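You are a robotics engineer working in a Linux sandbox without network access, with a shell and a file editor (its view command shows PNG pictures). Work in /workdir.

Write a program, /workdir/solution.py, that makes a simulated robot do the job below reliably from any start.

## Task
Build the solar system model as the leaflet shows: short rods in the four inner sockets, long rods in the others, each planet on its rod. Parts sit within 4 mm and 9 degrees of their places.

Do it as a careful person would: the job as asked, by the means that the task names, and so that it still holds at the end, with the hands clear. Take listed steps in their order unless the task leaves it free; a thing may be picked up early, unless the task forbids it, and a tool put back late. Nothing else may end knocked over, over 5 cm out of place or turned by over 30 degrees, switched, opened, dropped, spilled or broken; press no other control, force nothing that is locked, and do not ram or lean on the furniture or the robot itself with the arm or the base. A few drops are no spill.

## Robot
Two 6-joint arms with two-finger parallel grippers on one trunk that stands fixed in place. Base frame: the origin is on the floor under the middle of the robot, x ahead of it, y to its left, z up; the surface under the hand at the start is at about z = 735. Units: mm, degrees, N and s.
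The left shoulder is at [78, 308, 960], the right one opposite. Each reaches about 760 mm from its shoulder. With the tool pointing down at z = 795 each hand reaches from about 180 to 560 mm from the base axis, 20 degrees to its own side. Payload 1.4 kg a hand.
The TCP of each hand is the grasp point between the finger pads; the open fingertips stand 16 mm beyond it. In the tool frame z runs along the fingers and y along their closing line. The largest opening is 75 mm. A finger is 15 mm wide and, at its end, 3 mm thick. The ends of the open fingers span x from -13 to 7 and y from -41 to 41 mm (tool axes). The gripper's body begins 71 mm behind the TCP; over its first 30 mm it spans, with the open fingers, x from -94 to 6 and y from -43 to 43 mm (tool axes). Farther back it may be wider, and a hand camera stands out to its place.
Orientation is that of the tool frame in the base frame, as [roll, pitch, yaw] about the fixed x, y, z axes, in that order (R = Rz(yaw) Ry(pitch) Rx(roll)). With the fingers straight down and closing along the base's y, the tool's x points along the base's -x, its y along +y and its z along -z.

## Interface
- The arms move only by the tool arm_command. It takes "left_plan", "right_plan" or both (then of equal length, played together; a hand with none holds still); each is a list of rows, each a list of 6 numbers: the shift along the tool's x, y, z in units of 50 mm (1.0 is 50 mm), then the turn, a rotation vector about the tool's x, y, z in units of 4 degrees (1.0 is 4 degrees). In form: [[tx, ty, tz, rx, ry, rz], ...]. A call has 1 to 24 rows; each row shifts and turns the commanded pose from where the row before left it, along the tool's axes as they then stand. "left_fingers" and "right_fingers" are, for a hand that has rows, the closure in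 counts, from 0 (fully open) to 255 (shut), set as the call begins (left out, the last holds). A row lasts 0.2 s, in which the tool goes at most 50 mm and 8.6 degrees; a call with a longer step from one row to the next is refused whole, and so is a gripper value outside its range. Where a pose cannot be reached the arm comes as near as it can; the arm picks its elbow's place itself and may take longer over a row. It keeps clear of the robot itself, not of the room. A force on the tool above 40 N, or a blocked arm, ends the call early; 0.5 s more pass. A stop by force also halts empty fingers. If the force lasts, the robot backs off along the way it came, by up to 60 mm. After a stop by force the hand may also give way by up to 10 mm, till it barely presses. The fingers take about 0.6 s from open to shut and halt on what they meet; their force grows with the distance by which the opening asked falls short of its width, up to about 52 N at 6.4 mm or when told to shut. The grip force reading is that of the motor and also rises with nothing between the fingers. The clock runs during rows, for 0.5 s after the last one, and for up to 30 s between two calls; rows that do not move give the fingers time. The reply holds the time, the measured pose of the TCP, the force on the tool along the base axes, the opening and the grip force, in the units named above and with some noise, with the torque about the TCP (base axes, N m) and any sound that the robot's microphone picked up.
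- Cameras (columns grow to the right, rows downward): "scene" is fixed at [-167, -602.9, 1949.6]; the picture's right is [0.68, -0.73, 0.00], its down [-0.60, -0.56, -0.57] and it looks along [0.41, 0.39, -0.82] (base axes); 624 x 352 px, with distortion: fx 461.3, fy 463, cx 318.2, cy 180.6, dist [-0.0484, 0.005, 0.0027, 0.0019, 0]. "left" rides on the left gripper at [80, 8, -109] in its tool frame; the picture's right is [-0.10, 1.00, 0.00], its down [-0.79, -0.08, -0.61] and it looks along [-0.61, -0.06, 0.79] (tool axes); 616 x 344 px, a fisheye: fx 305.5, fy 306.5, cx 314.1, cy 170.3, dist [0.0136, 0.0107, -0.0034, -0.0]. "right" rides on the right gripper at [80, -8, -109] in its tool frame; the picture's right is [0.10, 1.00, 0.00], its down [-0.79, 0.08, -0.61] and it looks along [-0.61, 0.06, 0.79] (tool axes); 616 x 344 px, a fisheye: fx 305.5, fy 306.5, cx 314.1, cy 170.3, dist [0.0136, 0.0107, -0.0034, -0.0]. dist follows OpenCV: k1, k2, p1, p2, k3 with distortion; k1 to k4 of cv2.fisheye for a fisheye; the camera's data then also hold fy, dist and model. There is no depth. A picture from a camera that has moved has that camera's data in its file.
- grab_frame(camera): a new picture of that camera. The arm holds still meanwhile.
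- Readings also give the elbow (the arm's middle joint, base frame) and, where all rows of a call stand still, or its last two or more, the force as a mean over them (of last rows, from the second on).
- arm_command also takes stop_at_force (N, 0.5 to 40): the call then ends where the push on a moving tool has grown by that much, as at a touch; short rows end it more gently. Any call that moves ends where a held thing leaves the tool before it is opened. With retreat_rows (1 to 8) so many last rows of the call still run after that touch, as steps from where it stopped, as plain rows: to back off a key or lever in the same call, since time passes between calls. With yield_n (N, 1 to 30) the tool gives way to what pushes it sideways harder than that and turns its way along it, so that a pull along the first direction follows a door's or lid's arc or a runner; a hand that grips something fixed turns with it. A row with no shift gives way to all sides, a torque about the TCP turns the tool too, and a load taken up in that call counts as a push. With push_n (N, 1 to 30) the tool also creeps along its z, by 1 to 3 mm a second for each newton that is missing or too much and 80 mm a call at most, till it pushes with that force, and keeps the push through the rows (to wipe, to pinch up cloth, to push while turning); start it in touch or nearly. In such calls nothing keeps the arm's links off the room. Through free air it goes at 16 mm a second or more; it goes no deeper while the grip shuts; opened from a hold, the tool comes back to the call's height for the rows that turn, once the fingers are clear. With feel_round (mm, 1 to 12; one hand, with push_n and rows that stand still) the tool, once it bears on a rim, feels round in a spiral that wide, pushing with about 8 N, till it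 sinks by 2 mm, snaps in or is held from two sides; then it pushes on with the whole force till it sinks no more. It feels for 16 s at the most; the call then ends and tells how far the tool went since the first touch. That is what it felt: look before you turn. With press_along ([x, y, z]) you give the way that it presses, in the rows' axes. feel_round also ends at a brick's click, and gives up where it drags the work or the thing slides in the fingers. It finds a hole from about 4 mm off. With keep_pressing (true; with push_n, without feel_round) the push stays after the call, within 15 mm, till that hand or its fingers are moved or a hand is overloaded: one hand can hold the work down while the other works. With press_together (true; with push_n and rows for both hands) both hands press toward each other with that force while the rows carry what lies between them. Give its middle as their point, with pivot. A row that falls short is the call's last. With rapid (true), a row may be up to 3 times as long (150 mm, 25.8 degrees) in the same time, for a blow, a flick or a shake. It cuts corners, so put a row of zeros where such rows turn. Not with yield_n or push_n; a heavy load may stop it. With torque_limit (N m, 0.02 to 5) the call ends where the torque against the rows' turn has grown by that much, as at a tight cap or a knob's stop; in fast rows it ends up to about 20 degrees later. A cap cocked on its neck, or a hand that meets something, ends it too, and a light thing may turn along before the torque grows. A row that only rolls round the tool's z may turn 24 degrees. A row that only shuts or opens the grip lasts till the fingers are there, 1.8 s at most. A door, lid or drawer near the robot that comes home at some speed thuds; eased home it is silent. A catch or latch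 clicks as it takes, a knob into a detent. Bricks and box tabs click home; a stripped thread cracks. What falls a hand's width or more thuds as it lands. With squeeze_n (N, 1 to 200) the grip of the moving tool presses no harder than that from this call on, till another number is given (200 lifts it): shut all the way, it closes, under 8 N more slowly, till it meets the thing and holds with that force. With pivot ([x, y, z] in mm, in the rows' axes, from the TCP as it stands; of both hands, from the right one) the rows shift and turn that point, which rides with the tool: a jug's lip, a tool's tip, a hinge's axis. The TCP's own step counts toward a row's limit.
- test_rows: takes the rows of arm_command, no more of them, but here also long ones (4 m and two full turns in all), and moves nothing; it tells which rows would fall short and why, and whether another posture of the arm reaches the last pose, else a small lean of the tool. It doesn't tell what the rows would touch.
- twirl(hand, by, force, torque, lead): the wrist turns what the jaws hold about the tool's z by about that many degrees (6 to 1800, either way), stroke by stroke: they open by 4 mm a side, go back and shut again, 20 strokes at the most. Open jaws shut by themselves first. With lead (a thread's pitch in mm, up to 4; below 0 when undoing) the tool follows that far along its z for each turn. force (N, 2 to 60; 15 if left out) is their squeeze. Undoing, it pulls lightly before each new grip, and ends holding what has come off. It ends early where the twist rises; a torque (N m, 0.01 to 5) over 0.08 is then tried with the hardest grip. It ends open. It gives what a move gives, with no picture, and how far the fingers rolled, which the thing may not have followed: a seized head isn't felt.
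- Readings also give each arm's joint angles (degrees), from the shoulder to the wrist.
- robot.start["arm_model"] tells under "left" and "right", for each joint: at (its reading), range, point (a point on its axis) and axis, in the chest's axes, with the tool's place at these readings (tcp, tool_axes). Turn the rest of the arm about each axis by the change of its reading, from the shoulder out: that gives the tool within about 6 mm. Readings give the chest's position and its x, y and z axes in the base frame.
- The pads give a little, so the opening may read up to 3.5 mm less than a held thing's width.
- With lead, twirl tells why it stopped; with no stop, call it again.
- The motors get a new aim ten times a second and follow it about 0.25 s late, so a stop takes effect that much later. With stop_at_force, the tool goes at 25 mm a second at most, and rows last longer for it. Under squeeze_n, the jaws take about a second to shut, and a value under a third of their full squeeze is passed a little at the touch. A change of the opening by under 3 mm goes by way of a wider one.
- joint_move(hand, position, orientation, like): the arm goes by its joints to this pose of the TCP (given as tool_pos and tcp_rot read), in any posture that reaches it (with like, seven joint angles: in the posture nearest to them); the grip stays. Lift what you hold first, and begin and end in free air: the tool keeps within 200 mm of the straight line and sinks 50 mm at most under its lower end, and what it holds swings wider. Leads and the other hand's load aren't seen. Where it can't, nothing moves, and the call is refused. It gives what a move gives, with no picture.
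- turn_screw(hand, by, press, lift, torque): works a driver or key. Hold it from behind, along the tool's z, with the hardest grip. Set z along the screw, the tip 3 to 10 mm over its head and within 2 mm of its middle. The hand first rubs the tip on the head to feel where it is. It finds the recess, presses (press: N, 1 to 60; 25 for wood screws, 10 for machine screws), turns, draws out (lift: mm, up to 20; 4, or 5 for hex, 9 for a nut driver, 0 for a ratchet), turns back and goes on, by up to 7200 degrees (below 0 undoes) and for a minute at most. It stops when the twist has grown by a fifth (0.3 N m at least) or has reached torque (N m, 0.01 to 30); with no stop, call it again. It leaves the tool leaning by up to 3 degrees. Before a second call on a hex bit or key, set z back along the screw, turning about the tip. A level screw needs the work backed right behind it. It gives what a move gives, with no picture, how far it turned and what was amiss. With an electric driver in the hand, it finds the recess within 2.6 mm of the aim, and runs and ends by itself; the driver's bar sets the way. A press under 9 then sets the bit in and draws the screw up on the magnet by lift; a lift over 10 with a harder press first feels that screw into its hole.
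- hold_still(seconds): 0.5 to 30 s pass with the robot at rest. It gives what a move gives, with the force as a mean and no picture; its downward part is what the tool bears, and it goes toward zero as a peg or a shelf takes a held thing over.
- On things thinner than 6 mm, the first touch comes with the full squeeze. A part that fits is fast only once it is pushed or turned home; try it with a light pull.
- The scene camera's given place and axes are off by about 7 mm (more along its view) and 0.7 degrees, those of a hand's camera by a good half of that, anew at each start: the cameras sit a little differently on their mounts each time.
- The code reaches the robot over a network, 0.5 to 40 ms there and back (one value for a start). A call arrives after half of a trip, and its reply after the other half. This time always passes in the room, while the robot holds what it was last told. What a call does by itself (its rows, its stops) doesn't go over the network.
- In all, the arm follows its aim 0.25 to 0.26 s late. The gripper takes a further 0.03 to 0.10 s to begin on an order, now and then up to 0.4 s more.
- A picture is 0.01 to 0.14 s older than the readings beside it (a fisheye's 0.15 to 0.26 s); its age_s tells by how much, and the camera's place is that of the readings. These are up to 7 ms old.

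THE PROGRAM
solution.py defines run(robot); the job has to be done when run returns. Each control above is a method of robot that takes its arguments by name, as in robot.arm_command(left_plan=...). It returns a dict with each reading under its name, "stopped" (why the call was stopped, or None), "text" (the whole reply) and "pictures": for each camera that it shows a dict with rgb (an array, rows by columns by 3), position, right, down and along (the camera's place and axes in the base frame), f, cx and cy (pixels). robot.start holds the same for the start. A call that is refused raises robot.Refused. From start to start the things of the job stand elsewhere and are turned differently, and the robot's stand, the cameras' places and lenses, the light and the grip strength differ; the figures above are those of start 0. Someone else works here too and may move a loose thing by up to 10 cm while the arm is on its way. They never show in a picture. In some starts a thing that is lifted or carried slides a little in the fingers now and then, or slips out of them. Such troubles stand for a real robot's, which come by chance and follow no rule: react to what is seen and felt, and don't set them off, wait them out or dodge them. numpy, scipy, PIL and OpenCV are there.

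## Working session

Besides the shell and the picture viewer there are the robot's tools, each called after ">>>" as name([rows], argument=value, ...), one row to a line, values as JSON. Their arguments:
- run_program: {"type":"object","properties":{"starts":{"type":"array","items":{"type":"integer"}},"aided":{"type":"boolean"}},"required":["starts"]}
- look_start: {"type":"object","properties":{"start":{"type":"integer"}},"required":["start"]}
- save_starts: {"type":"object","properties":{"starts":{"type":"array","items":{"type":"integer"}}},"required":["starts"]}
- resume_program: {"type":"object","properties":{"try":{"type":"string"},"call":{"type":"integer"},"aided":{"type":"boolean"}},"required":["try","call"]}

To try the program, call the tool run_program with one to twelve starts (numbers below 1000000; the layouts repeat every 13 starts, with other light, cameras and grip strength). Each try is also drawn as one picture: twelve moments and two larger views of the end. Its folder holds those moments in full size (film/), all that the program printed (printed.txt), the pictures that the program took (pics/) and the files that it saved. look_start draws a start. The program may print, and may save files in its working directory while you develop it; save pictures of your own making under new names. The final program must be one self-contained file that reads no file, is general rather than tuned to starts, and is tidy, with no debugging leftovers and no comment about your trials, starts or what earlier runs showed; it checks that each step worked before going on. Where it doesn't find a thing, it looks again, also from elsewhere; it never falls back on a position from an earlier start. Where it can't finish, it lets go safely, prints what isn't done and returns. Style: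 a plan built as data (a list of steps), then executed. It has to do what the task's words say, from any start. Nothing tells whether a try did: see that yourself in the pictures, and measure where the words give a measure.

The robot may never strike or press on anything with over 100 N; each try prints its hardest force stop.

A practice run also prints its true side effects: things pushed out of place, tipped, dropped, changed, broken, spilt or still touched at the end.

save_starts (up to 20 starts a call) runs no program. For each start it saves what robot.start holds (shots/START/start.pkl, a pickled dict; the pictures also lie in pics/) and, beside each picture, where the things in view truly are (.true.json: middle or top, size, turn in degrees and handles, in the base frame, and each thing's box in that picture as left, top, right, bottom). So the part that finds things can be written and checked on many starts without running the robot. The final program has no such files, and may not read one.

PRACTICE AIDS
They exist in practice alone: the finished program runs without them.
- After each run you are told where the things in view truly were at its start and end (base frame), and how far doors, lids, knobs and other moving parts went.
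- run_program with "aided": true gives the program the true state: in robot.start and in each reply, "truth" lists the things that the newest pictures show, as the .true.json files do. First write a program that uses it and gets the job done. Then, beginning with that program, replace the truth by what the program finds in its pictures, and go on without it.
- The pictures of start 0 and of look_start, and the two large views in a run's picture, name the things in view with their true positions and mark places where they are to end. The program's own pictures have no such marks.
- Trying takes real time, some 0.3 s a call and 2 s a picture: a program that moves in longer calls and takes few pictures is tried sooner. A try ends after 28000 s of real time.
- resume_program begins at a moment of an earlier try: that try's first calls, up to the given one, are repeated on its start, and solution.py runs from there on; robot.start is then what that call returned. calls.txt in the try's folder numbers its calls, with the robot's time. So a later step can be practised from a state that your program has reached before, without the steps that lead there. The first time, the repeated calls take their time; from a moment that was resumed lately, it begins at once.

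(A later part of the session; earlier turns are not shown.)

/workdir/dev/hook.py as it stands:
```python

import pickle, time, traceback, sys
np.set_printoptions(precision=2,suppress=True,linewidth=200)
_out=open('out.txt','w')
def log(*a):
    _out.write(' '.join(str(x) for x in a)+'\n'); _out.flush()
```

```bash
cd /workdir; grep -v "line err\|grip\|fit [0-9]" runs/015_start5/out.txt | cut -c1-190 | sed -n '20,190p'
```

```text
  16     30 measure Mercury 7 [ 160.   -428.    744.75] moved [0. 0. 0.] tilt 0 sure 0.00 
  16     30 measure Mercury 7 [230.82 409.73 745.03] moved [-1.18  1.73  0.28] tilt 0 sure 0.26 
  16     30 measure Mercury 7 [360.   188.   752.75] moved [0. 0. 0.] tilt 0 sure 0.00 
  16     30 measure Venus 7 [ 412.58 -244.78  754.06] moved [ 0.58 -0.78 -2.77] tilt 0 sure 0.86 
  16     30 ===== stand_rod Mercury short rod
  16     30 PICK short rod left cost 0.2 open 24.0 pitch 8 [302. 252. 773.] rack
  17     49  travel left [295. 253. 835.] err [ 2.8  -0.48  0.63]
  23     56  watch [-1.32 -0.25 17.35] [-0.13  0.   -0.99] miss [-23.67 168.04  19.03] w 6.8 true [301.0, 242.0, 802.0] tilt 0 z [772.0, 832.0]
  24     60  travel left [359.  49. 834.] err [ 1.9  -2.79  1.27]
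  25     60  watch [-1.17 -0.16 17.2 ] [-0.14  0.   -0.99] miss [ 4.58 -1.63 34.78] w 6.8 true [363.0, 33.0, 817.0] tilt 1 z [787.0, 847.0]
  27     63  watch [-1.04 -0.19 17.31] [-0.14  0.   -0.99] miss [-1.71 -1.89 19.93] w 6.8 true [358.0, 37.0, 802.0] tilt 0 z [772.0, 832.0]
  29     67  watch [-0.92 -0.19 17.79] [-0.13 -0.   -0.99] miss [-0.41 -0.04 18.14] w 6.8 true [361.0, 38.0, 801.0] tilt 0 z [771.0, 831.0]
  30     69  lower 7.5 went 8.7 miss [-0.06  0.61  9.41] F [0.2 0.3 1.6]
  31     71  lower 12.4 went 9.3 miss [-0.18  0.6   0.14] F [ 1.7 -0.3  4.5]
  32     71  watch [-0.92 -0.19 17.79] [-0.13 -0.   -0.99] miss [-0.32 -0.28 -0.08] w 6.8 true [361.0, 37.0, 783.0] tilt 0 z [753.0, 813.0]
  34     75 released
  35     75 ===== stand_rod Venus short rod
  35     75 PICK short rod left cost 0.2 open 24.0 pitch 8 [302. 192. 773.] rack
  36     78  travel left [295. 195. 835.] err [ 1.15 -0.35  0.03]
  42     85  watch [-0.81 -0.24 17.54] [-0.13  0.   -0.99] miss [-34.04 103.51  17.67] w 6.6 true [299.0, 181.0, 800.0] tilt 0 z [770.0, 830.0]
  43     90  travel left [329. -57. 834.] err [ 0.79 -0.32  2.61]
  44     90  watch [-0.81 -0.24 17.54] [-0.13  0.   -0.99] miss [ 2.03 -1.8  34.83] w 6.7 true [332.0, -70.0, 817.0] tilt 1 z [787.0, 847.0]
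  46     93  watch [-0.01 -3.38 17.78] [-0.13 -0.   -0.99] miss [-1.46 -5.37 19.85] w 6.7 true [330.0, -69.0, 803.0] tilt 0 z [773.0, 833.0]
  48     96  watch [ 2.35 -3.06 19.47] [-0.13 -0.   -0.99] miss [-1.01 -1.95 17.3 ] w 6.7 true [334.0, -69.0, 802.0] tilt 0 z [772.0, 832.0]
  50     99  watch [ 2.35 -3.06 19.47] [-0.13 -0.   -0.99] miss [ 0.44 -0.81 18.98] w 6.7 true [336.0, -69.0, 804.0] tilt 0 z [774.0, 834.0]
  52    103  watch [ 2.35 -3.06 19.47] [-0.13 -0.   -0.99] miss [ 0.43 -1.38 18.08] w 6.7 true [335.0, -69.0, 803.0] tilt 0 z [773.0, 833.0]
  54    106  watch [ 4.12 -3.26 20.55] [-0.13 -0.   -0.99] miss [-1.41 -1.21 17.15] w 6.7 true [335.0, -69.0, 803.0] tilt 0 z [773.0, 833.0]
  56    109  watch [ 5.34 -3.31 21.28] [-0.13 -0.   -0.99] miss [-1.86 -0.96 17.44] w 6.7 true [336.0, -69.0, 805.0] tilt 0 z [775.0, 835.0]
  57    111  lower 6.8 went 5.6 miss [-0.47 -0.2  11.82] F [0.4 0.9 2.9]
  58    113  lower 14.8 went 0.4 miss [-0.72 -0.23 11.45] F [ 2.8 -1.9  7.7]
  59    113  watch [ 6.09 -2.98 21.5 ] [-0.13 -0.   -0.99] miss [-1.04 -0.88 11.47] w 6.7 true [337.0, -70.0, 799.0] tilt 1 z [769.0, 829.0]
  62    119  watch [ 6.97 -3.57 21.82] [-0.13 -0.   -0.99] miss [-0.87 -2.23 17.14] w 6.7 true [337.0, -72.0, 805.0] tilt 0 z [775.0, 835.0]
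  64    122  watch [ 6.97 -3.57 21.82] [-0.13 -0.   -0.99] miss [-1.85 -1.32 14.31] w 6.7 true [337.0, -71.0, 802.0] tilt 0 z [772.0, 832.0]
  66    125  watch [ 9.77 -3.2  22.98] [-0.13 -0.   -0.99] miss [-1.49 -0.63 17.43] w 6.7 true [339.0, -73.0, 807.0] tilt 0 z [777.0, 837.0]
  68    128  watch [12.34 -1.99 24.07] [-0.13 -0.   -0.99] miss [-1.68  0.29 17.4 ] w 6.7 true [340.0, -75.0, 808.0] tilt 0 z [778.0, 838.0]
  70    132  watch [14.56 -0.2  25.15] [-0.13 -0.   -0.99] miss [-2.13  0.68 17.98] w 6.7 true [341.0, -77.0, 810.0] tilt 0 z [780.0, 840.0]
  72    135  watch [15.91  0.81 25.64] [-0.13 -0.   -0.99] miss [-1.38 -0.43 16.1 ] w 6.7 true [340.0, -80.0, 809.0] tilt 0 z [779.0, 839.0]
  73    137  lower 5.5 went 3.7 miss [-0.79  0.64 12.37] F [ 0.4 -0.5  2.1]
  74    139  lower 15.4 went 14.5 miss [-0.21 -0.12 -2.16] F [1.  0.5 1.5]
  75    139  watch [15.91  0.81 25.64] [-0.13 -0.   -0.99] miss [-0.31 -1.27 -2.27] w 6.7 true [340.0, -81.0, 791.0] tilt 0 z [761.0, 821.0]
  77    143 released
  78    143 ===== stand_rod Earth short rod
  78    143 PICK short rod left cost 0.3 open 24.0 pitch 15 [364. 250. 773.] rack
  79    148  travel left [350. 253. 834.] err [ 1.07 -0.09  1.47]
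  85    154  watch [ 1.14 -0.21 16.59] [-0.26 -0.   -0.97] miss [ 34.23 175.74  17.55] w 6.7 true [359.0, 239.0, 800.0] tilt 1 z [769.0, 830.0]
  86    159  travel left [298.  13. 833.] err [ 1.44 -0.94 -0.84]
  87    159  watch [ 1.23 -0.17 16.68] [-0.26 -0.   -0.97] miss [ 2.47 -1.9  30.94] w 6.7 true [300.0, -3.0, 813.0] tilt 1 z [783.0, 844.0]
  89    162  watch [ 1.23 -0.17 16.68] [-0.26 -0.   -0.97] miss [-0.96 -1.03 21.7 ] w 6.7 true [299.0, 0.0, 804.0] tilt 1 z [774.0, 834.0]
  91    165  watch [ 1.91 -1.83 17.05] [-0.26 -0.   -0.97] miss [-0.53 -3.2  16.59] w 6.7 true [299.0, -1.0, 800.0] tilt 1 z [770.0, 830.0]
  93    169  watch [ 1.91 -1.83 17.05] [-0.26 -0.   -0.97] miss [ 0.75 -2.04 18.32] w 6.7 true [301.0, -1.0, 801.0] tilt 1 z [771.0, 832.0]
  95    172  watch [ 1.91 -1.83 17.05] [-0.26 -0.   -0.97] miss [ 0.03 -1.89 17.66] w 6.7 true [300.0, 0.0, 801.0] tilt 0 z [771.0, 831.0]
  97    176  watch [ 1.91 -1.83 17.05] [-0.26 -0.   -0.97] miss [-0.31 -1.61 18.46] w 6.7 true [300.0, 0.0, 802.0] tilt 1 z [772.0, 832.0]
  99    179  watch [ 3.91 -2.04 18.68] [-0.26 -0.   -0.97] miss [-1.52 -0.18 15.86] w 6.7 true [302.0, 1.0, 801.0] tilt 1 z [771.0, 831.0]
 100    181  lower 5.3 went 3.7 miss [-2.08  0.23 12.19] F [-1.1  0.1  2.2]
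 101    183  lower 15.2 went 14.7 miss [-1.91 -0.66 -2.53] F [0.7 0.1 3.2]
 102    183  watch [ 3.73 -2.65 18.84] [-0.26 -0.   -0.97] miss [-1.92 -2.33 -2.45] w 6.7 true [300.0, 1.0, 783.0] tilt 1 z [753.0, 813.0]
 104    187 released
 105    187 ===== stand_rod Mars short rod
 105    187 PICK short rod left cost 0.4 open 24.0 pitch 23 [363. 190. 773.] rack
 106    190  travel left [343. 197. 832.] err [-0.16 -0.7   0.54]
 112    198  watch [ 1.73 -0.21 17.85] [-0.38  0.   -0.92] miss [ 24.6  122.06  17.12] w 6.7 true [360.0, 178.0, 800.0] tilt 0 z [770.0, 830.0]
 115    205  travel left [400. -86. 834.] err [ 0.63 -0.33  1.29]
 116    205  watch [ 0.84 -0.18 17.69] [-0.38  0.   -0.92] miss [ 2.76 -1.9  35.12] w 6.7 true [404.0, -101.0, 818.0] tilt 0 z [788.0, 848.0]
 118    208  watch [ 0.66 -1.55 17.75] [-0.38  0.   -0.92] miss [ 0.54 -1.86 22.97] w 6.7 true [404.0, -98.0, 806.0] tilt 0 z [776.0, 836.0]
 120    212  watch [ 2.6  -0.39 18.6 ] [-0.38  0.   -0.92] miss [-1.95  0.23 16.79] w 6.7 true [404.0, -96.0, 801.0] tilt 0 z [771.0, 831.0]
 122    215  watch [ 4.05 -0.19 19.13] [-0.38  0.   -0.92] miss [-1.27 -0.35 16.18] w 6.7 true [404.0, -98.0, 801.0] tilt 0 z [771.0, 831.0]
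 124    218  watch [ 5.52  0.04 19.77] [-0.38 -0.   -0.92] miss [-1.22 -0.61 16.08] w 6.7 true [405.0, -99.0, 803.0] tilt 0 z [772.0, 833.0]
 126    222  watch [ 7.46  0.01 20.51] [-0.38 -0.   -0.92] miss [-1.51 -0.52 16.44] w 6.7 true [406.0, -100.0, 804.0] tilt 0 z [774.0, 834.0]
 128    225  watch [10.44  0.02 21.64] [-0.38 -0.   -0.92] miss [-1.58 -0.2  16.79] w 6.7 true [407.0, -102.0, 807.0] tilt 0 z [777.0, 837.0]
 129    227  lower 6.2 went 6.2 miss [-0.56  0.84 10.64] F [ 0.  -0.7  1.1]
 130    229  lower 13.6 went 2.2 miss [-1.5   0.75  8.44] F [ 1.7 -0.9  7.1]
 131    229  watch [ 8.22  0.01 20.88] [-0.38 -0.   -0.92] miss [ 0.44 -0.44 10.43] w 6.7 true [407.0, -102.0, 799.0] tilt 0 z [769.0, 829.0]
 134    234  watch [ 9.19  0.11 21.12] [-0.38 -0.   -0.92] miss [-1.38 -0.69 16.39] w 6.7 true [407.0, -102.0, 805.0] tilt 0 z [775.0, 835.0]
 136    237  watch [11.27  0.1  21.86] [-0.38 -0.   -0.92] miss [-1.58 -1.19 17.53] w 6.7 true [407.0, -103.0, 808.0] tilt 0 z [778.0, 838.0]
 138    241  watch [14.23  0.19 23.46] [-0.38 -0.   -0.92] miss [-1.16  0.03 16.07] w 6.7 true [410.0, -104.0, 809.0] tilt 0 z [779.0, 839.0]
 140    244  watch [15.81  0.61 24.46] [-0.38 -0.   -0.92] miss [-1.48 -0.51 16.24] w 6.7 true [409.0, -106.0, 811.0] tilt 0 z [781.0, 841.0]
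 142    247  watch [18.43  1.2  25.52] [-0.38 -0.   -0.92] miss [-1.39 -0.25 16.17] w 6.7 true [410.0, -107.0, 813.0] tilt 0 z [783.0, 843.0]
 144    250  watch [20.98  1.26 26.34] [-0.38 -0.   -0.92] miss [-1.87 -0.19 17.09] w 6.7 true [412.0, -109.0, 815.0] tilt 0 z [785.0, 845.0]
 145    252  lower 6.5 went 7.0 miss [-2.45  0.99 10.11] F [ 0.1 -0.3  2. ]
 146    255  lower 13.1 went 13.1 miss [-1.72  0.76 -3.02] F [0.6 0.4 1.4]
 147    255  watch [20.98  1.26 26.34] [-0.38 -0.   -0.92] miss [-1.47 -0.47 -2.81] w 6.7 true [412.0, -109.0, 796.0] tilt 0 z [766.0, 826.0]
 149    259 released
 150    259 ===== mount_planet Mercury
 150    259 PICK Mercury right cost 1.1 open 40.0 pitch 0 [ 276. -426.  744.] table
 151    265   travel left [ 290.  470. 1020.] err [ 0.6  -2.66  3.58]
 152    268  travel right [ 277. -426.  799.] err [ 0.58 -0.46 -1.1 ]
 153    268  measure Mercury 1 [ 276.06 -428.08  744.96] moved [-0.04 -2.58  0.61] tilt 0 sure 0.88 true [282.0, -437.0, 746.0] tilt 0 z [735.0, 757.0]
 158    275  watch [1.77 0.01 8.7 ] [ 0.  0. -1.] miss [ 145.55 -266.23  -78.91] w 22.3 true [282.0, -437.0, 769.0] tilt 0 z [758.0, 780.0]
 159    280  travel right [362.  47. 849.] err [-1.28  1.46  0.48]
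 160    280  watch [ 1.89 -0.09  8.33] [ 0.  0. -1.] miss [-1.26  3.59 28.71] w 22.3 true [358.0, 40.0, 841.0] tilt 1 z [829.0, 852.0]
 162    283  watch [ 1.95 -0.18  8.18] [ 0.  0. -1.] miss [ 0.4  -3.23 17.77] w 22.3 true [363.0, 36.0, 830.0] tilt 1 z [819.0, 841.0]
 164    286  watch [1.64 0.51 8.  ] [ 0.  0. -1.] miss [-0.02  0.82 13.59] w 22.3 true [361.0, 38.0, 825.0] tilt 1 z [814.0, 836.0]
 166    290  watch [ 2.12 -0.06  7.95] [ 0.  0. -1.] miss [ 0.71 -0.77 14.62] w 22.3 true [362.0, 38.0, 826.0] tilt 1 z [815.0, 837.0]
 168    293  watch [ 2.23 -0.14  7.88] [ 0.  0. -1.] miss [ 0.56  0.07 13.74] w 22.3 true [362.0, 38.0, 825.0] tilt 1 z [814.0, 837.0]
 169    295  lower 7.7 went 8.2 miss [-0.06  0.87  5.54] F [-0.6  0.6  0.7]
 170    297  lower 8.5 went 5.2 miss [-0.01  0.61  0.33] F [0.9 1.2 3.5]
 171    297  watch [ 2.33 -0.22  7.69] [ 0.  0. -1.] miss [-0.18  0.41  1.24] w 22.3 true [361.0, 38.0, 813.0] tilt 1 z [802.0, 824.0]
 173    301 released
 174    301 ===== mount_planet Venus
 174    301 PICK Venus right cost 2.9 open 47.0 pitch 17 [ 413. -245.  754.] table
 175    306  travel right [ 409. -231.  803.] err [-0.84 -1.29  0.52]
 176    306  measure Venus 1 [ 411.9  -245.14  755.81] moved [-0.68 -0.36  1.75] tilt 0 sure 0.75 true [415.0, -252.0, 758.0] tilt 0 z [743.0, 772.0]
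 181    313  watch [-0.   -0.03  3.89] [-0.12 -0.25 -0.96] miss [ 97.64 -94.49 -73.5 ] w 29.3 true [415.0, -250.0, 779.0] tilt 7 z [762.0, 796.0]
 182    318  travel right [330. -59. 849.] err [-0.55  1.18  1.54]
 183    318  watch [ 0.29 -0.03  3.4 ] [-0.12 -0.25 -0.96] miss [-0.76  0.32 32.23] w 29.3 true [331.0, -68.0, 849.0] tilt 6 z [833.0, 866.0]
 185    321  watch [-0.88 -0.01  4.28] [-0.12 -0.25 -0.96] miss [ 1.03 -0.44 14.9 ] w 29.3 true [332.0, -68.0, 833.0] tilt 7 z [816.0, 850.0]
 187    324  watch [-1.04 -0.    4.59] [-0.12 -0.25 -0.96] miss [-0.14 -0.33 12.62] w 29.3 true [331.0, -69.0, 831.0] tilt 7 z [814.0, 848.0]
 188    326  lower 6.6 went 6.5 miss [0.49 0.01 6.09] F [1.  0.  1.1]
 189    328  lower 9.1 went 3.2 miss [ 5.74 -1.91  3.  ] F [0.4 0.5 4.1]
 190    328  watch [-1.4   0.04  4.97] [-0.12 -0.25 -0.96] miss [ 6.02 -3.11  3.55] w 29.3 true [336.0, -66.0, 822.0] tilt 6 z [805.0, 839.0]
 193    333  watch [-1.4  -0.03  5.02] [-0.12 -0.25 -0.96] miss [ 0.33 -0.19 12.91] w 29.3 true [331.0, -69.0, 831.0] tilt 7 z [814.0, 848.0]
 194    335  lower 6.9 went 6.4 miss [-0.    1.2   6.47] F [0.6 0.6 0.4]
 195    337  lower 9.5 went 3.5 miss [ 5.09 -2.11  3.01] F [ 0.5 -1.5  4. ]
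 196    337  watch [-0.7  -0.16  4.45] [-0.12 -0.25 -0.96] miss [ 4.12 -2.96  4.21] w 29.3 true [336.0, -67.0, 822.0] tilt 6 z [805.0, 839.0]
 199    342  watch [-1.34 -0.07  4.86] [-0.12 -0.25 -0.96] miss [ 1.28  1.03 13.39] w 29.3 true [331.0, -67.0, 832.0] tilt 7 z [815.0, 849.0]
 201    345  watch [-1.4  -0.05  5.  ] [-0.12 -0.25 -0.96] miss [ 0.9  -0.15 13.07] w 29.3 true [332.0, -68.0, 832.0] tilt 7 z [815.0, 848.0]
 202    347  lower 7.1 went 7.4 miss [0.84 0.35 5.67] F [0.8 0.1 1.3]
 203    349  lower 8.7 went 8.4 miss [ 1.03  0.18 -2.69] F [0.6 0.2 1.8]
 204    349  watch [-0.26 -0.12  4.02] [-0.12 -0.25 -0.96] miss [-0.33  0.   -1.71] w 29.3 true [332.0, -68.0, 816.0] tilt 7 z [799.0, 833.0]
 206    353 released
 207    353 ===== mount_planet Earth
 207    353 PICK Earth right cost 0.8 open 48.0 pitch 0 [ 246. -339.  756.] table
 209    362  travel right [ 246. -338.  807.] err [-1.52 -0.53 -0.57]
 210    362  measure Earth 1 [ 246.97 -339.1   756.69] moved [ 1.08 -0.22  0.25] tilt 0 sure 0.72 true [251.0, -348.0, 758.0] tilt 0 z [743.0, 773.0]
 215    370  watch [-0.78  0.08  4.48] [ 0. -0. -1.] miss [ 137.54 -179.45  -71.58] w 30.0 true [253.0, -348.0, 782.0] tilt 2 z [766.0, 798.0]
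 217    377  travel right [299.   9. 850.] err [0.3  0.06 1.64]
 218    377  watch [-0.51 -0.06  3.39] [ 0. -0. -1.] miss [ 0.22 -0.17 31.75] w 30.0 true [300.0, 1.0, 849.0] tilt 0 z [833.0, 864.0]
 220    380  watch [-0.23 -0.02  2.99] [ 0. -0. -1.] miss [ 0.23 -1.43 16.45] w 30.0 true [301.0, 0.0, 833.0] tilt 1 z [818.0, 849.0]
 222    384  watch [-0.05 -0.06  2.71] [ 0. -0. -1.] miss [-0.25 -0.4  14.14] w 30.0 true [300.0, 1.0, 831.0] tilt 2 z [815.0, 847.0]
 223    386  lower 8.1 went 8.6 miss [-0.54 -0.04  5.58] F [ 1.3 -0.5  1.8]
 224    387  lower 8.6 went 5.6 miss [-0.59 -0.1  -0.04] F [0.7 0.1 4.2]
 225    387  watch [-0.04 -0.03  2.69] [ 0. -0. -1.] miss [-0.66 -0.41  0.27] w 30.0 true [300.0, 0.0, 817.0] tilt 1 z [801.0, 833.0]
 227    392 released
 228    392 ===== mount_planet Mars
 228    392 PICK Mars right cost 5.3 open 43.0 pitch 15 [ 226. -247.  745.] table
 229    398  travel right [ 240. -247.  796.] err [0.56 1.07 1.16]
 230    398  measure Mars 1 [ 226.71 -247.15  745.24] moved [ 1.14  0.01 -0.05] tilt 0 sure 0.94 true [230.0, -257.0, 748.0] tilt 0 z [735.0, 760.0]
 235    404  watch [ 0.17 -0.09  7.73] [ 0.26 -0.   -0.97] miss [-107.71 -117.13  -80.95] w 25.2 true [232.0, -258.0, 770.0] tilt 2 z [757.0, 783.0]
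 236    408  travel right [405. -91. 850.] err [-2.55  0.78 -1.83]
 237    408  watch [0.33 0.13 7.43] [ 0.26 -0.   -0.97] miss [-1.1  -1.59 27.68] w 25.2 true [402.0, -99.0, 843.0] tilt 2 z [830.0, 856.0]
 239    411  watch [0.4  0.15 7.32] [ 0.26 -0.   -0.97] miss [ 1.15  1.25 17.98] w 25.2 true [405.0, -97.0, 833.0] tilt 2 z [820.0, 846.0]
 241    414  watch [0.68 0.04 7.03] [ 0.26 -0.   -0.97] miss [ 0.04  0.09 13.19] w 25.2 true [404.0, -98.0, 828.0] tilt 2 z [815.0, 841.0]
 242    416  lower 7.2 went 6.8 miss [-0.4  -0.29  6.35] F [-0.8  0.3  1.2]
 243    418  lower 9.3 went 9.5 miss [-0.54 -0.81 -3.11] F [0.3 0.2 1.4]
 244    418  watch [ 0.86 -0.04  6.67] [ 0.26 -0.   -0.97] miss [-0.86 -0.5  -2.53] w 25.2 true [403.0, -98.0, 812.0] tilt 2 z [799.0, 825.0]
 246    422 released
 247    422 ===== stand_rod Jupiter long rod
 247    422 PICK long rod right cost 0.2 open 24.0 pitch 30 [423. 188. 790.] rack
 248    427  travel right [406. 168. 864.] err [-0.69  1.72  2.24]
 254    434  watch [15.34 -0.3  32.36] [-0.51 -0.   -0.86] miss [84.01 91.79 14.27] w 6.7 true [418.0, 177.0, 815.0] tilt 1 z [767.0, 862.0]
 255    437  travel right [437.  62. 870.] err [-0.04 -1.54 -0.84]
 256    437  watch [14.95 -0.24 32.44] [-0.51  0.   -0.86] miss [ 0.31 -0.93 33.61] w 6.7 true [437.0, 54.0, 835.0] tilt 1 z [787.0, 882.0]
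 258    440  watch [15.14 -0.24 32.69] [-0.51  0.   -0.86] miss [ 0.34 -1.29 22.97] w 6.7 true [437.0, 54.0, 825.0] tilt 1 z [777.0, 872.0]
 260    444  watch [14.97 -0.23 32.79] [-0.51  0.   -0.86] miss [ 1.5  -0.79 18.1 ] w 6.7 true [438.0, 55.0, 820.0] tilt 1 z [772.0, 867.0]
 262    447  watch [14.94 -0.2  32.9 ] [-0.51  0.   -0.86] miss [ 1.46 -0.16 18.3 ] w 6.7 true [437.0, 55.0, 820.0] tilt 1 z [773.0, 868.0]
 264    450  watch [14.93 -0.22 32.74] [-0.51  0.   -0.86] miss [ 0.17  0.   18.87] w 6.7 true [436.0, 55.0, 821.0] tilt 1 z [773.0, 868.0]
 265    452  lower 8.3 went 7.5 miss [ 1.86  0.65 11.39] F [ 0.4 -0.6  1.6]
 266    454  lower 14.4 went 13.2 miss [ 1.86  0.92 -1.83] F [ 0.2 -0.5  3.2]
 267    454  watch [14.87 -0.22 32.76] [-0.51  0.   -0.86] miss [ 2.18  0.35 -0.78] w 6.7 true [438.0, 56.0, 800.0] tilt 1 z [753.0, 848.0]
 269    458 released
 270    458 ===== stand_rod Saturn long rod
 270    458 PICK long rod right cost 0.3 open 24.0 pitch 38 [483. 186. 790.] rack
 271    462  travel right [462. 162. 860.] err [-2.61 -1.29  0.48]
 277    469  watch [18.05 -0.34 30.76] [-0.61  0.   -0.79] miss [125.11  45.45  26.63] w 6.6 true [480.0, 178.0, 827.0] tilt 1 z [779.0, 875.0]
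 279    474  travel right [472. -48. 869.] err [-1.71  1.18 -0.73]
 280    474  watch [18.02 -0.32 30.78] [-0.61  0.   -0.79] miss [-0.02 -0.58 33.92] w 6.6 true [476.0, -53.0, 835.0] tilt 0 z [787.0, 882.0]
 282    477  watch [17.95 -0.37 30.7 ] [-0.61  0.   -0.79] miss [ 1.73  1.65 22.78] w 6.6 true [476.0, -51.0, 823.0] tilt 0 z [776.0, 871.0]
 284    480  watch [18.01 -0.36 30.71] [-0.61  0.   -0.79] miss [-0.08 -1.14 18.4 ] w 6.6 true [476.0, -54.0, 819.0] tilt 1 z [771.0, 866.0]
 286    484  watch [18.   -0.34 30.72] [-0.61  0.   -0.79] miss [ 0.38 -0.43 17.4 ] w 6.6 true [476.0, -53.0, 818.0] tilt 0 z [770.0, 865.0]
 287    486  lower 6.8 went 6.8 miss [-0.39  0.34 10.64] F [-0.1  0.1  0.7]
 288    488  lower 13.6 went 10.7 miss [ 0.27  0.19 -0.09] F [ 0.8 -0.8  5.6]
```

```bash
cd /workdir; ls; wc -l src/*.py dev/*.py; cat dev/build.sh; cat src/a_geometry.py src/b_edges.py
```

```text
dev
mont.py
pics
runs
shots
solution.py
src
start0
tt.py
v
   161 src/a_geometry.py
   167 src/b_edges.py
   102 src/c_kinematics.py
   121 src/d_estimate.py
    54 src/e_hand_shape.py
   176 src/f_things.py
   101 src/g_world.py
   147 src/h_hand.py
   101 src/i_parts.py
   127 src/j_finding.py
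   164 src/l_planning.py
   180 src/m_job.py
    39 dev/base0.py
    13 dev/c1.py
    63 dev/common.py
    21 dev/d1.py
    37 dev/d2.py
    16 dev/d3.py
    13 dev/f1.py
    68 dev/f2.py
    28 dev/g1.py
    15 dev/g2.py
     6 dev/hook.py
    12 dev/j1.py
     6 dev/j2.py
    22 dev/j3.py
    19 dev/k1.py
    28 dev/lib.py
    13 dev/m1.py
    79 dev/m2.py
    38 dev/m3.py
    29 dev/m4.py
    57 dev/m5.py
    12 dev/m6.py
    26 dev/p10.py
    15 dev/p11.py
    25 dev/p2.py
    27 dev/p3.py
    26 dev/p4.py
    22 dev/p5.py
    23 dev/p6.py
    41 dev/p7.py
    17 dev/p8.py
    18 dev/p9.py
    32 dev/r1.py
    70 dev/r2.py
    41 dev/s1.py
    15 dev/s2.py
    24 dev/s3.py
    60 dev/spy.py
     9 dev/t1.py
    14 dev/t2.py
    10 dev/t3.py
    18 dev/v1.py
    14 dev/v2.py
    24 dev/v3.py
    11 dev/v4.py
    15 dev/v5.py
  2832 total
#!/bin/bash
# usage: build.sh probe.py  -> library + dev helpers + probe ; no argument -> the final program
cd /workdir
if [ -z "$1" ]; then cat src/[a-z]_*.py > solution.py; else cat src/[a-z]_*.py dev/hook.py "$@" > solution.py; fi
python3 -c "import ast;ast.parse(open('/workdir/solution.py').read())" && wc -l solution.py
"""Builds the solar system model: rods into the sockets of the base, then each planet on its rod."""
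import itertools
import math

import cv2
import numpy as np
from scipy import ndimage

UP = np.array([0.0, 0.0, 1.0])


# ---------------------------------------------------------------- geometry

def unit(v):
    v = np.asarray(v, float)
    return v / np.maximum(np.linalg.norm(v, axis=-1, keepdims=True), 1e-12)


def norm(v):
    return float(np.linalg.norm(v))


def rot(v):
    """Rotation matrix of a rotation vector."""
    return cv2.Rodrigues(np.asarray(v, float))[0]


def rotvec(R):
    v = 0.5 * np.array([R[2, 1] - R[1, 2], R[0, 2] - R[2, 0], R[1, 0] - R[0, 1]])
    s, c = norm(v), 0.5 * (np.trace(R) - 1)
    if s > 1e-3 or c > 0:
        return v * (math.atan2(s, c) / s if s > 1e-12 else 1.0)
    return cv2.Rodrigues(R)[0].ravel()


def turn(axis, degrees):
    return rot(np.asarray(axis, float) * math.radians(degrees))


def angle(a, b):
    return math.degrees(math.acos(np.clip(unit(a) @ unit(b), -1, 1)))


def swing(a, b):
    """The smallest rotation that takes direction a to direction b."""
    return turn(unit(np.cross(a, b)), angle(a, b))


def across(a):
    """Two unit vectors that are square to a and to each other."""
    u = unit(np.cross(a, UP if abs(unit(a)[2]) < 0.9 else [1.0, 0.0, 0.0]))
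    return u, np.cross(unit(a), u)


def basis(axis):
    return np.column_stack([*across(axis), unit(axis)])


def frame(R, p):
    T = np.eye(4)
    T[:3, :3], T[:3, 3] = R, p
    return T


def inv(T):
    return frame(T[:3, :3].T, -T[:3, :3].T @ T[:3, 3])


def carry(T, points):
    return np.asarray(points, float) @ T[:3, :3].T + T[:3, 3]


def shifted(T, d):
    return frame(T[:3, :3], T[:3, 3] + d)


def nudged(T, d):
    """T shifted by d[:3] and turned about its own origin by d[3:], both in the outer axes."""
    return frame(rot(d[3:]) @ T[:3, :3], T[:3, 3] + d[:3])


def gap(A, B):
    """The nudge that takes pose B to pose A."""
    return np.concatenate([A[:3, 3] - B[:3, 3], rotvec(A[:3, :3] @ B[:3, :3].T)])


def from_euler(angles):
    return turn(UP, angles[2]) @ turn([0, 1, 0], angles[1]) @ turn([1, 0, 0], angles[0])


def aimed(yaw, pitch, roll=0.0):
    """Tool axes: fingers down, leaned forward by pitch towards the heading yaw, rolled about the fingers."""
    return turn(UP, yaw) @ turn([0, 1, 0], -pitch) @ np.diag([-1.0, 1.0, -1.0]) @ turn(UP, roll)


class Picture:
    """A camera picture with its lens; points and rays are in the camera's axes."""

    def __init__(self, data):
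        self.rgb = np.asarray(data["rgb"], np.float32)
        self.size = np.array(self.rgb.shape[1::-1])
        self.focal = np.array([data["f"], data.get("fy", data["f"])], float)
        self.middle = np.array([data["cx"], data["cy"]], float)
        self.dist = np.asarray(data.get("dist", np.zeros(5)), float)
        self.fisheye = data.get("model") == "fisheye"
        u, _, vt = np.linalg.svd(np.column_stack([data["right"], data["down"], data["along"]]))
        self.given = frame(u @ vt, data["position"])
        self.pose = self.given

    def _bend(self, theta):
        k, t = self.dist, theta * theta
        return theta * (1 + t * (k[0] + t * (k[1] + t * (k[2] + t * k[3]))))

    def _distort(self, xy):
        k1, k2, p1, p2, k3 = self.dist[:5]
        x, y = xy[..., 0], xy[..., 1]
        r2 = np.minimum(x * x + y * y, 2.0)
        radial = 1 + r2 * (k1 + r2 * (k2 + r2 * k3))
        return np.stack([x * radial + 2 * p1 * x * y + p2 * (r2 + 2 * x * x),
                         y * radial + p1 * (r2 + 2 * y * y) + 2 * p2 * x * y], -1)

    def pixels(self, points):
        P = np.asarray(points, float)
        if self.fisheye:
            r = np.maximum(np.hypot(P[..., 0], P[..., 1]), 1e-9)
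            xy = P[..., :2] * (self._bend(np.minimum(np.arctan2(r, P[..., 2]), 1.6)) / r)[..., None]
        else:
            xy = self._distort(P[..., :2] / np.maximum(P[..., 2:], 1e-3))
        return xy * self.focal + self.middle

    def rays(self, pixels):
        seen = (np.asarray(pixels, float) - self.middle) / self.focal
        if self.fisheye:
            r = np.maximum(np.linalg.norm(seen, axis=-1), 1e-9)
            theta = r.copy()
            for _ in range(8):
                theta = theta + 0.9 * (r - self._bend(theta))
            return np.concatenate([seen * (np.sin(theta) / r)[..., None], np.cos(theta)[..., None]], -1)
        xy = seen.copy()
        for _ in range(8):
            xy = xy + seen - self._distort(xy)
        return unit(np.concatenate([xy, np.ones_like(xy[..., :1])], -1))

    def project(self, points):
        """Pixels of points of the room."""
        return self.pixels(carry(inv(self.pose), points))

    def on_plane(self, pixels, z):
        """Where the rays of these pixels meet the level plane at height z."""
        d = self.rays(pixels) @ self.pose[:3, :3].T
        return self.pose[:3, 3] + d * ((z - self.pose[2, 3]) / np.minimum(d[..., 2:], -1e-3))

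    def inside(self, pixels, margin=0):
        return np.all((pixels >= margin) & (pixels <= self.size - 1 - margin), axis=-1)

    def sample(self, pixels, image=None):
        image = self.rgb if image is None else image
        flat = np.asarray(pixels, np.float32).reshape(-1, 2)
        grid = np.pad(flat, ((0, 256 - len(flat) % 256), (0, 0))).reshape(-1, 256, 2)
        out = cv2.remap(image, grid, None, cv2.INTER_LINEAR, borderMode=cv2.BORDER_REPLICATE)
        return out.reshape(-1, *image.shape[2:])[:len(flat)].reshape(np.shape(pixels)[:-1] + image.shape[2:])


# ---------------------------------------------------------------- outlines and edges

class Outline:
    """Points on the visible outline of a thing, each with its tangent and its outward direction."""

    def __init__(self, points, tangents, outward, part=0):
        self.points = np.asarray(points, float).reshape(-1, 3)
        self.tangents = np.broadcast_to(tangents, self.points.shape)
        self.outward = np.broadcast_to(outward, self.points.shape)
        self.part = np.broadcast_to(part, len(self.points))

    def __len__(self):
        return len(self.points)

    def __getitem__(self, keep):
        return Outline(self.points[keep], self.tangents[keep], self.outward[keep], self.part[keep])

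    def flipped(self):
        return Outline(self.points, self.tangents, -self.outward, self.part)


def joined(outlines):
    return Outline(*(np.concatenate([getattr(o, name) for o in outlines])
                     for name in ("points", "tangents", "outward", "part")))


def circle(middle, axis, radius, count, part=0):
    u, v = across(axis)
    a = (np.arange(count) + 0.5)[:, None] * (2 * np.pi / count)
    out = np.cos(a) * u + np.sin(a) * v
    return Outline(middle + radius * out, np.cross(unit(axis), out), out, part)


def segment(a, b, outward, count, part=0):
    a, b = np.asarray(a, float), np.asarray(b, float)
    s = (np.arange(count) + 0.5)[:, None] / count
    return Outline(a + s * (b - a), unit(b - a), unit(outward), part)


def ball_outline(eye, middle, radius, count, part=0):
    sight = np.asarray(eye) - middle
    k = min(radius / norm(sight), 0.99)
    return circle(middle + unit(sight) * radius * k, sight, radius * math.sqrt(1 - k * k), count, part)


def post_outline(eye, foot, top, radius, round_count, side_count, part=0):
    """The outline of a cylinder, as its foot's arc, its two sides and its top's arc."""
    foot, top = np.asarray(foot, float), np.asarray(top, float)
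    axis = unit(top - foot)
    sight = eye - foot
    flat = sight - axis * (sight @ axis)
    k = min(radius / max(norm(flat), 1e-6), 1.0)
    arcs = []
    for end, way in ((foot, -axis), (top, axis)):
        ring = circle(end, axis, radius, round_count, part)
        near = ring.outward @ unit(flat) > k
        arcs.append(ring[~near if (eye - end) @ way > 0 else near])
    sides = []
    for sign in (1, -1):
        out = k * unit(flat) + sign * math.sqrt(1 - k * k) * np.cross(axis, unit(flat))
        sides.append(segment(foot + radius * out, top + radius * out, out, side_count if k < 1 else 0, part))
    return arcs[0], joined(sides), arcs[1]


def hidden(eye, points, solids):
    """Which points lie behind one of the solids, each a capsule (end, end, radius)."""
    mask = np.zeros(len(points), bool)
    length = np.linalg.norm(points - eye, axis=1)
    d = (points - eye) / length[:, None]
    for a, b, radius in solids:
        e, w = b - a, a - eye
        de, dw = d @ e, d @ w
        s = np.clip((de * dw - e @ w) / np.maximum(e @ e - de * de, 1e-6), 0, 1)
        t = np.clip(dw + s * de, 0, length)
        mask |= np.linalg.norm(w + s[:, None] * e - t[:, None] * d, axis=1) < radius
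    return mask


def find_edges(picture, to_camera, outline, reach, likeness=None, blocked=None):
    """Looks along the normal of each outline point for the edge in the picture.

    likeness is an image that is 1 inside the outline and 0 outside. Returns the outline points that
    found an edge, the edges' pixels, their normals, and how many points were in view.
    """
    P = carry(to_camera, outline.points)
    R = to_camera[:3, :3]
    at = picture.pixels(P)
    along = unit(picture.pixels(P + 0.2 * outline.tangents @ R.T) - at)
    normal = np.stack([-along[:, 1], along[:, 0]], 1)
    side = np.sum(normal * (picture.pixels(P + 0.2 * outline.outward @ R.T) - at), 1)
    normal *= np.where(side < 0, -1, 1)[:, None]
    keep = picture.inside(at, 3) & (P[:, 2] > 5)
    if blocked is not None and len(at):
        keep &= picture.sample(at, blocked) < 0.5
    outline, at, along, normal = outline[keep], at[keep], along[keep], normal[keep]
    if not len(at):
        return outline, at, normal, 0
    s = np.arange(-reach - 3, reach + 3.01, 0.5)
    line = at[:, None] + s[None, :, None] * normal[:, None]
    colours = sum(picture.sample(line + k * along[:, None]) for k in (-0.8, 0, 0.8)) / 3
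    slope = np.linalg.norm(ndimage.gaussian_filter1d(colours, 1.4, axis=1, order=1), axis=2) * 2
    score = slope / (slope + 6.0)
    if likeness is not None:
        like = ndimage.uniform_filter1d(picture.sample(line, likeness), 3, axis=1)
        score = score * np.clip(np.roll(like, 5, 1) - np.roll(like, -5, 1), 0, 1)
    peak = (slope >= np.roll(slope, 1, 1)) & (slope > np.roll(slope, -1, 1)) & (np.abs(s) <= reach)
    score = score * peak * picture.inside(line, 2)
    if blocked is not None:
        score = score * (picture.sample(line, blocked) < 0.5)
    best = np.argmax(score * np.exp(-0.5 * (s / (1.2 * reach)) ** 2), 1).clip(1, len(s) - 2)
    n = np.arange(len(at))
    a, b, c = slope[n, best - 1], slope[n, best], slope[n, best + 1]
    offset = s[best] + 0.25 * (c - a) / np.maximum(2 * b - a - c, 1e-6)
    good = score[n, best] > 0.15
    return outline[good], (at + offset[:, None] * normal)[good], normal[good], len(at)


def pixel_slopes(picture, P, normals):
    """How far each point's image moves along its normal as the point moves in the camera's axes."""
    at = picture.pixels(P)
    return np.stack([np.sum((picture.pixels(P + 0.05 * e) - at) * normals, 1) / 0.05 for e in np.eye(3)], 1)


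class Fit:
    """A thing's pose in the camera's axes, what the edges tell about it, and how many of them agree."""

    def __init__(self, pose, seen=0, parts=(), information=None, pull=None):
        self.pose, self.seen, self.parts = pose, seen, np.asarray(parts, int)
        self.information = np.zeros((6, 6)) if information is None else information
        self.pull = np.zeros(6) if pull is None else pull
        self.hits = len(self.parts)
        self.share = self.hits / max(seen, 1)


def fit_pose(picture, guess, spread, outline_of, reaches, likeness=None, blocked=None):
    """Fits a thing's pose in the camera's axes to the edges in a picture.

    spread is the covariance of the guess (as a nudge), outline_of gives the thing's outline for an
    eye in the thing's own axes, and reaches are the search distances of the rounds, in pixels.
    """
    pose, prior = guess, np.linalg.inv(spread)
    fit = Fit(pose)
    for reach in reaches:
        found, pixels, normals, seen = find_edges(picture, pose, outline_of(inv(pose)[:3, 3]), reach,
                                                  likeness, blocked)
        if len(found) < 4:
            return Fit(pose, seen)
        width = max(0.7, reach / 2)
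        for scale in (2 * width, width, width, width):
            P = carry(pose, found.points)
            miss = np.sum((pixels - picture.pixels(P)) * normals, 1)
            slopes = pixel_slopes(picture, P, normals)
            J = np.hstack([slopes, np.cross(P - pose[:3, 3], slopes)])
            w = (1 + (miss / scale) ** 2) ** -2 / scale ** 2
            information, pull = J.T @ (J * w[:, None]), J.T @ (w * miss)
            step = np.linalg.solve(information + prior, pull + prior @ gap(guess, pose))
            pose = nudged(pose, step)
        fit = Fit(pose, seen, found.part[np.abs(miss) < 1.0], information, pull - information @ step)
    return fit


def chroma(rgb):
    """Colour without its brightness."""
    logs = np.log(np.asarray(rgb, np.float32) + 6.0)
    return np.stack([logs[..., 0] - logs[..., 2], logs[..., 1] - 0.5 * (logs[..., 0] + logs[..., 2])], -1)
```

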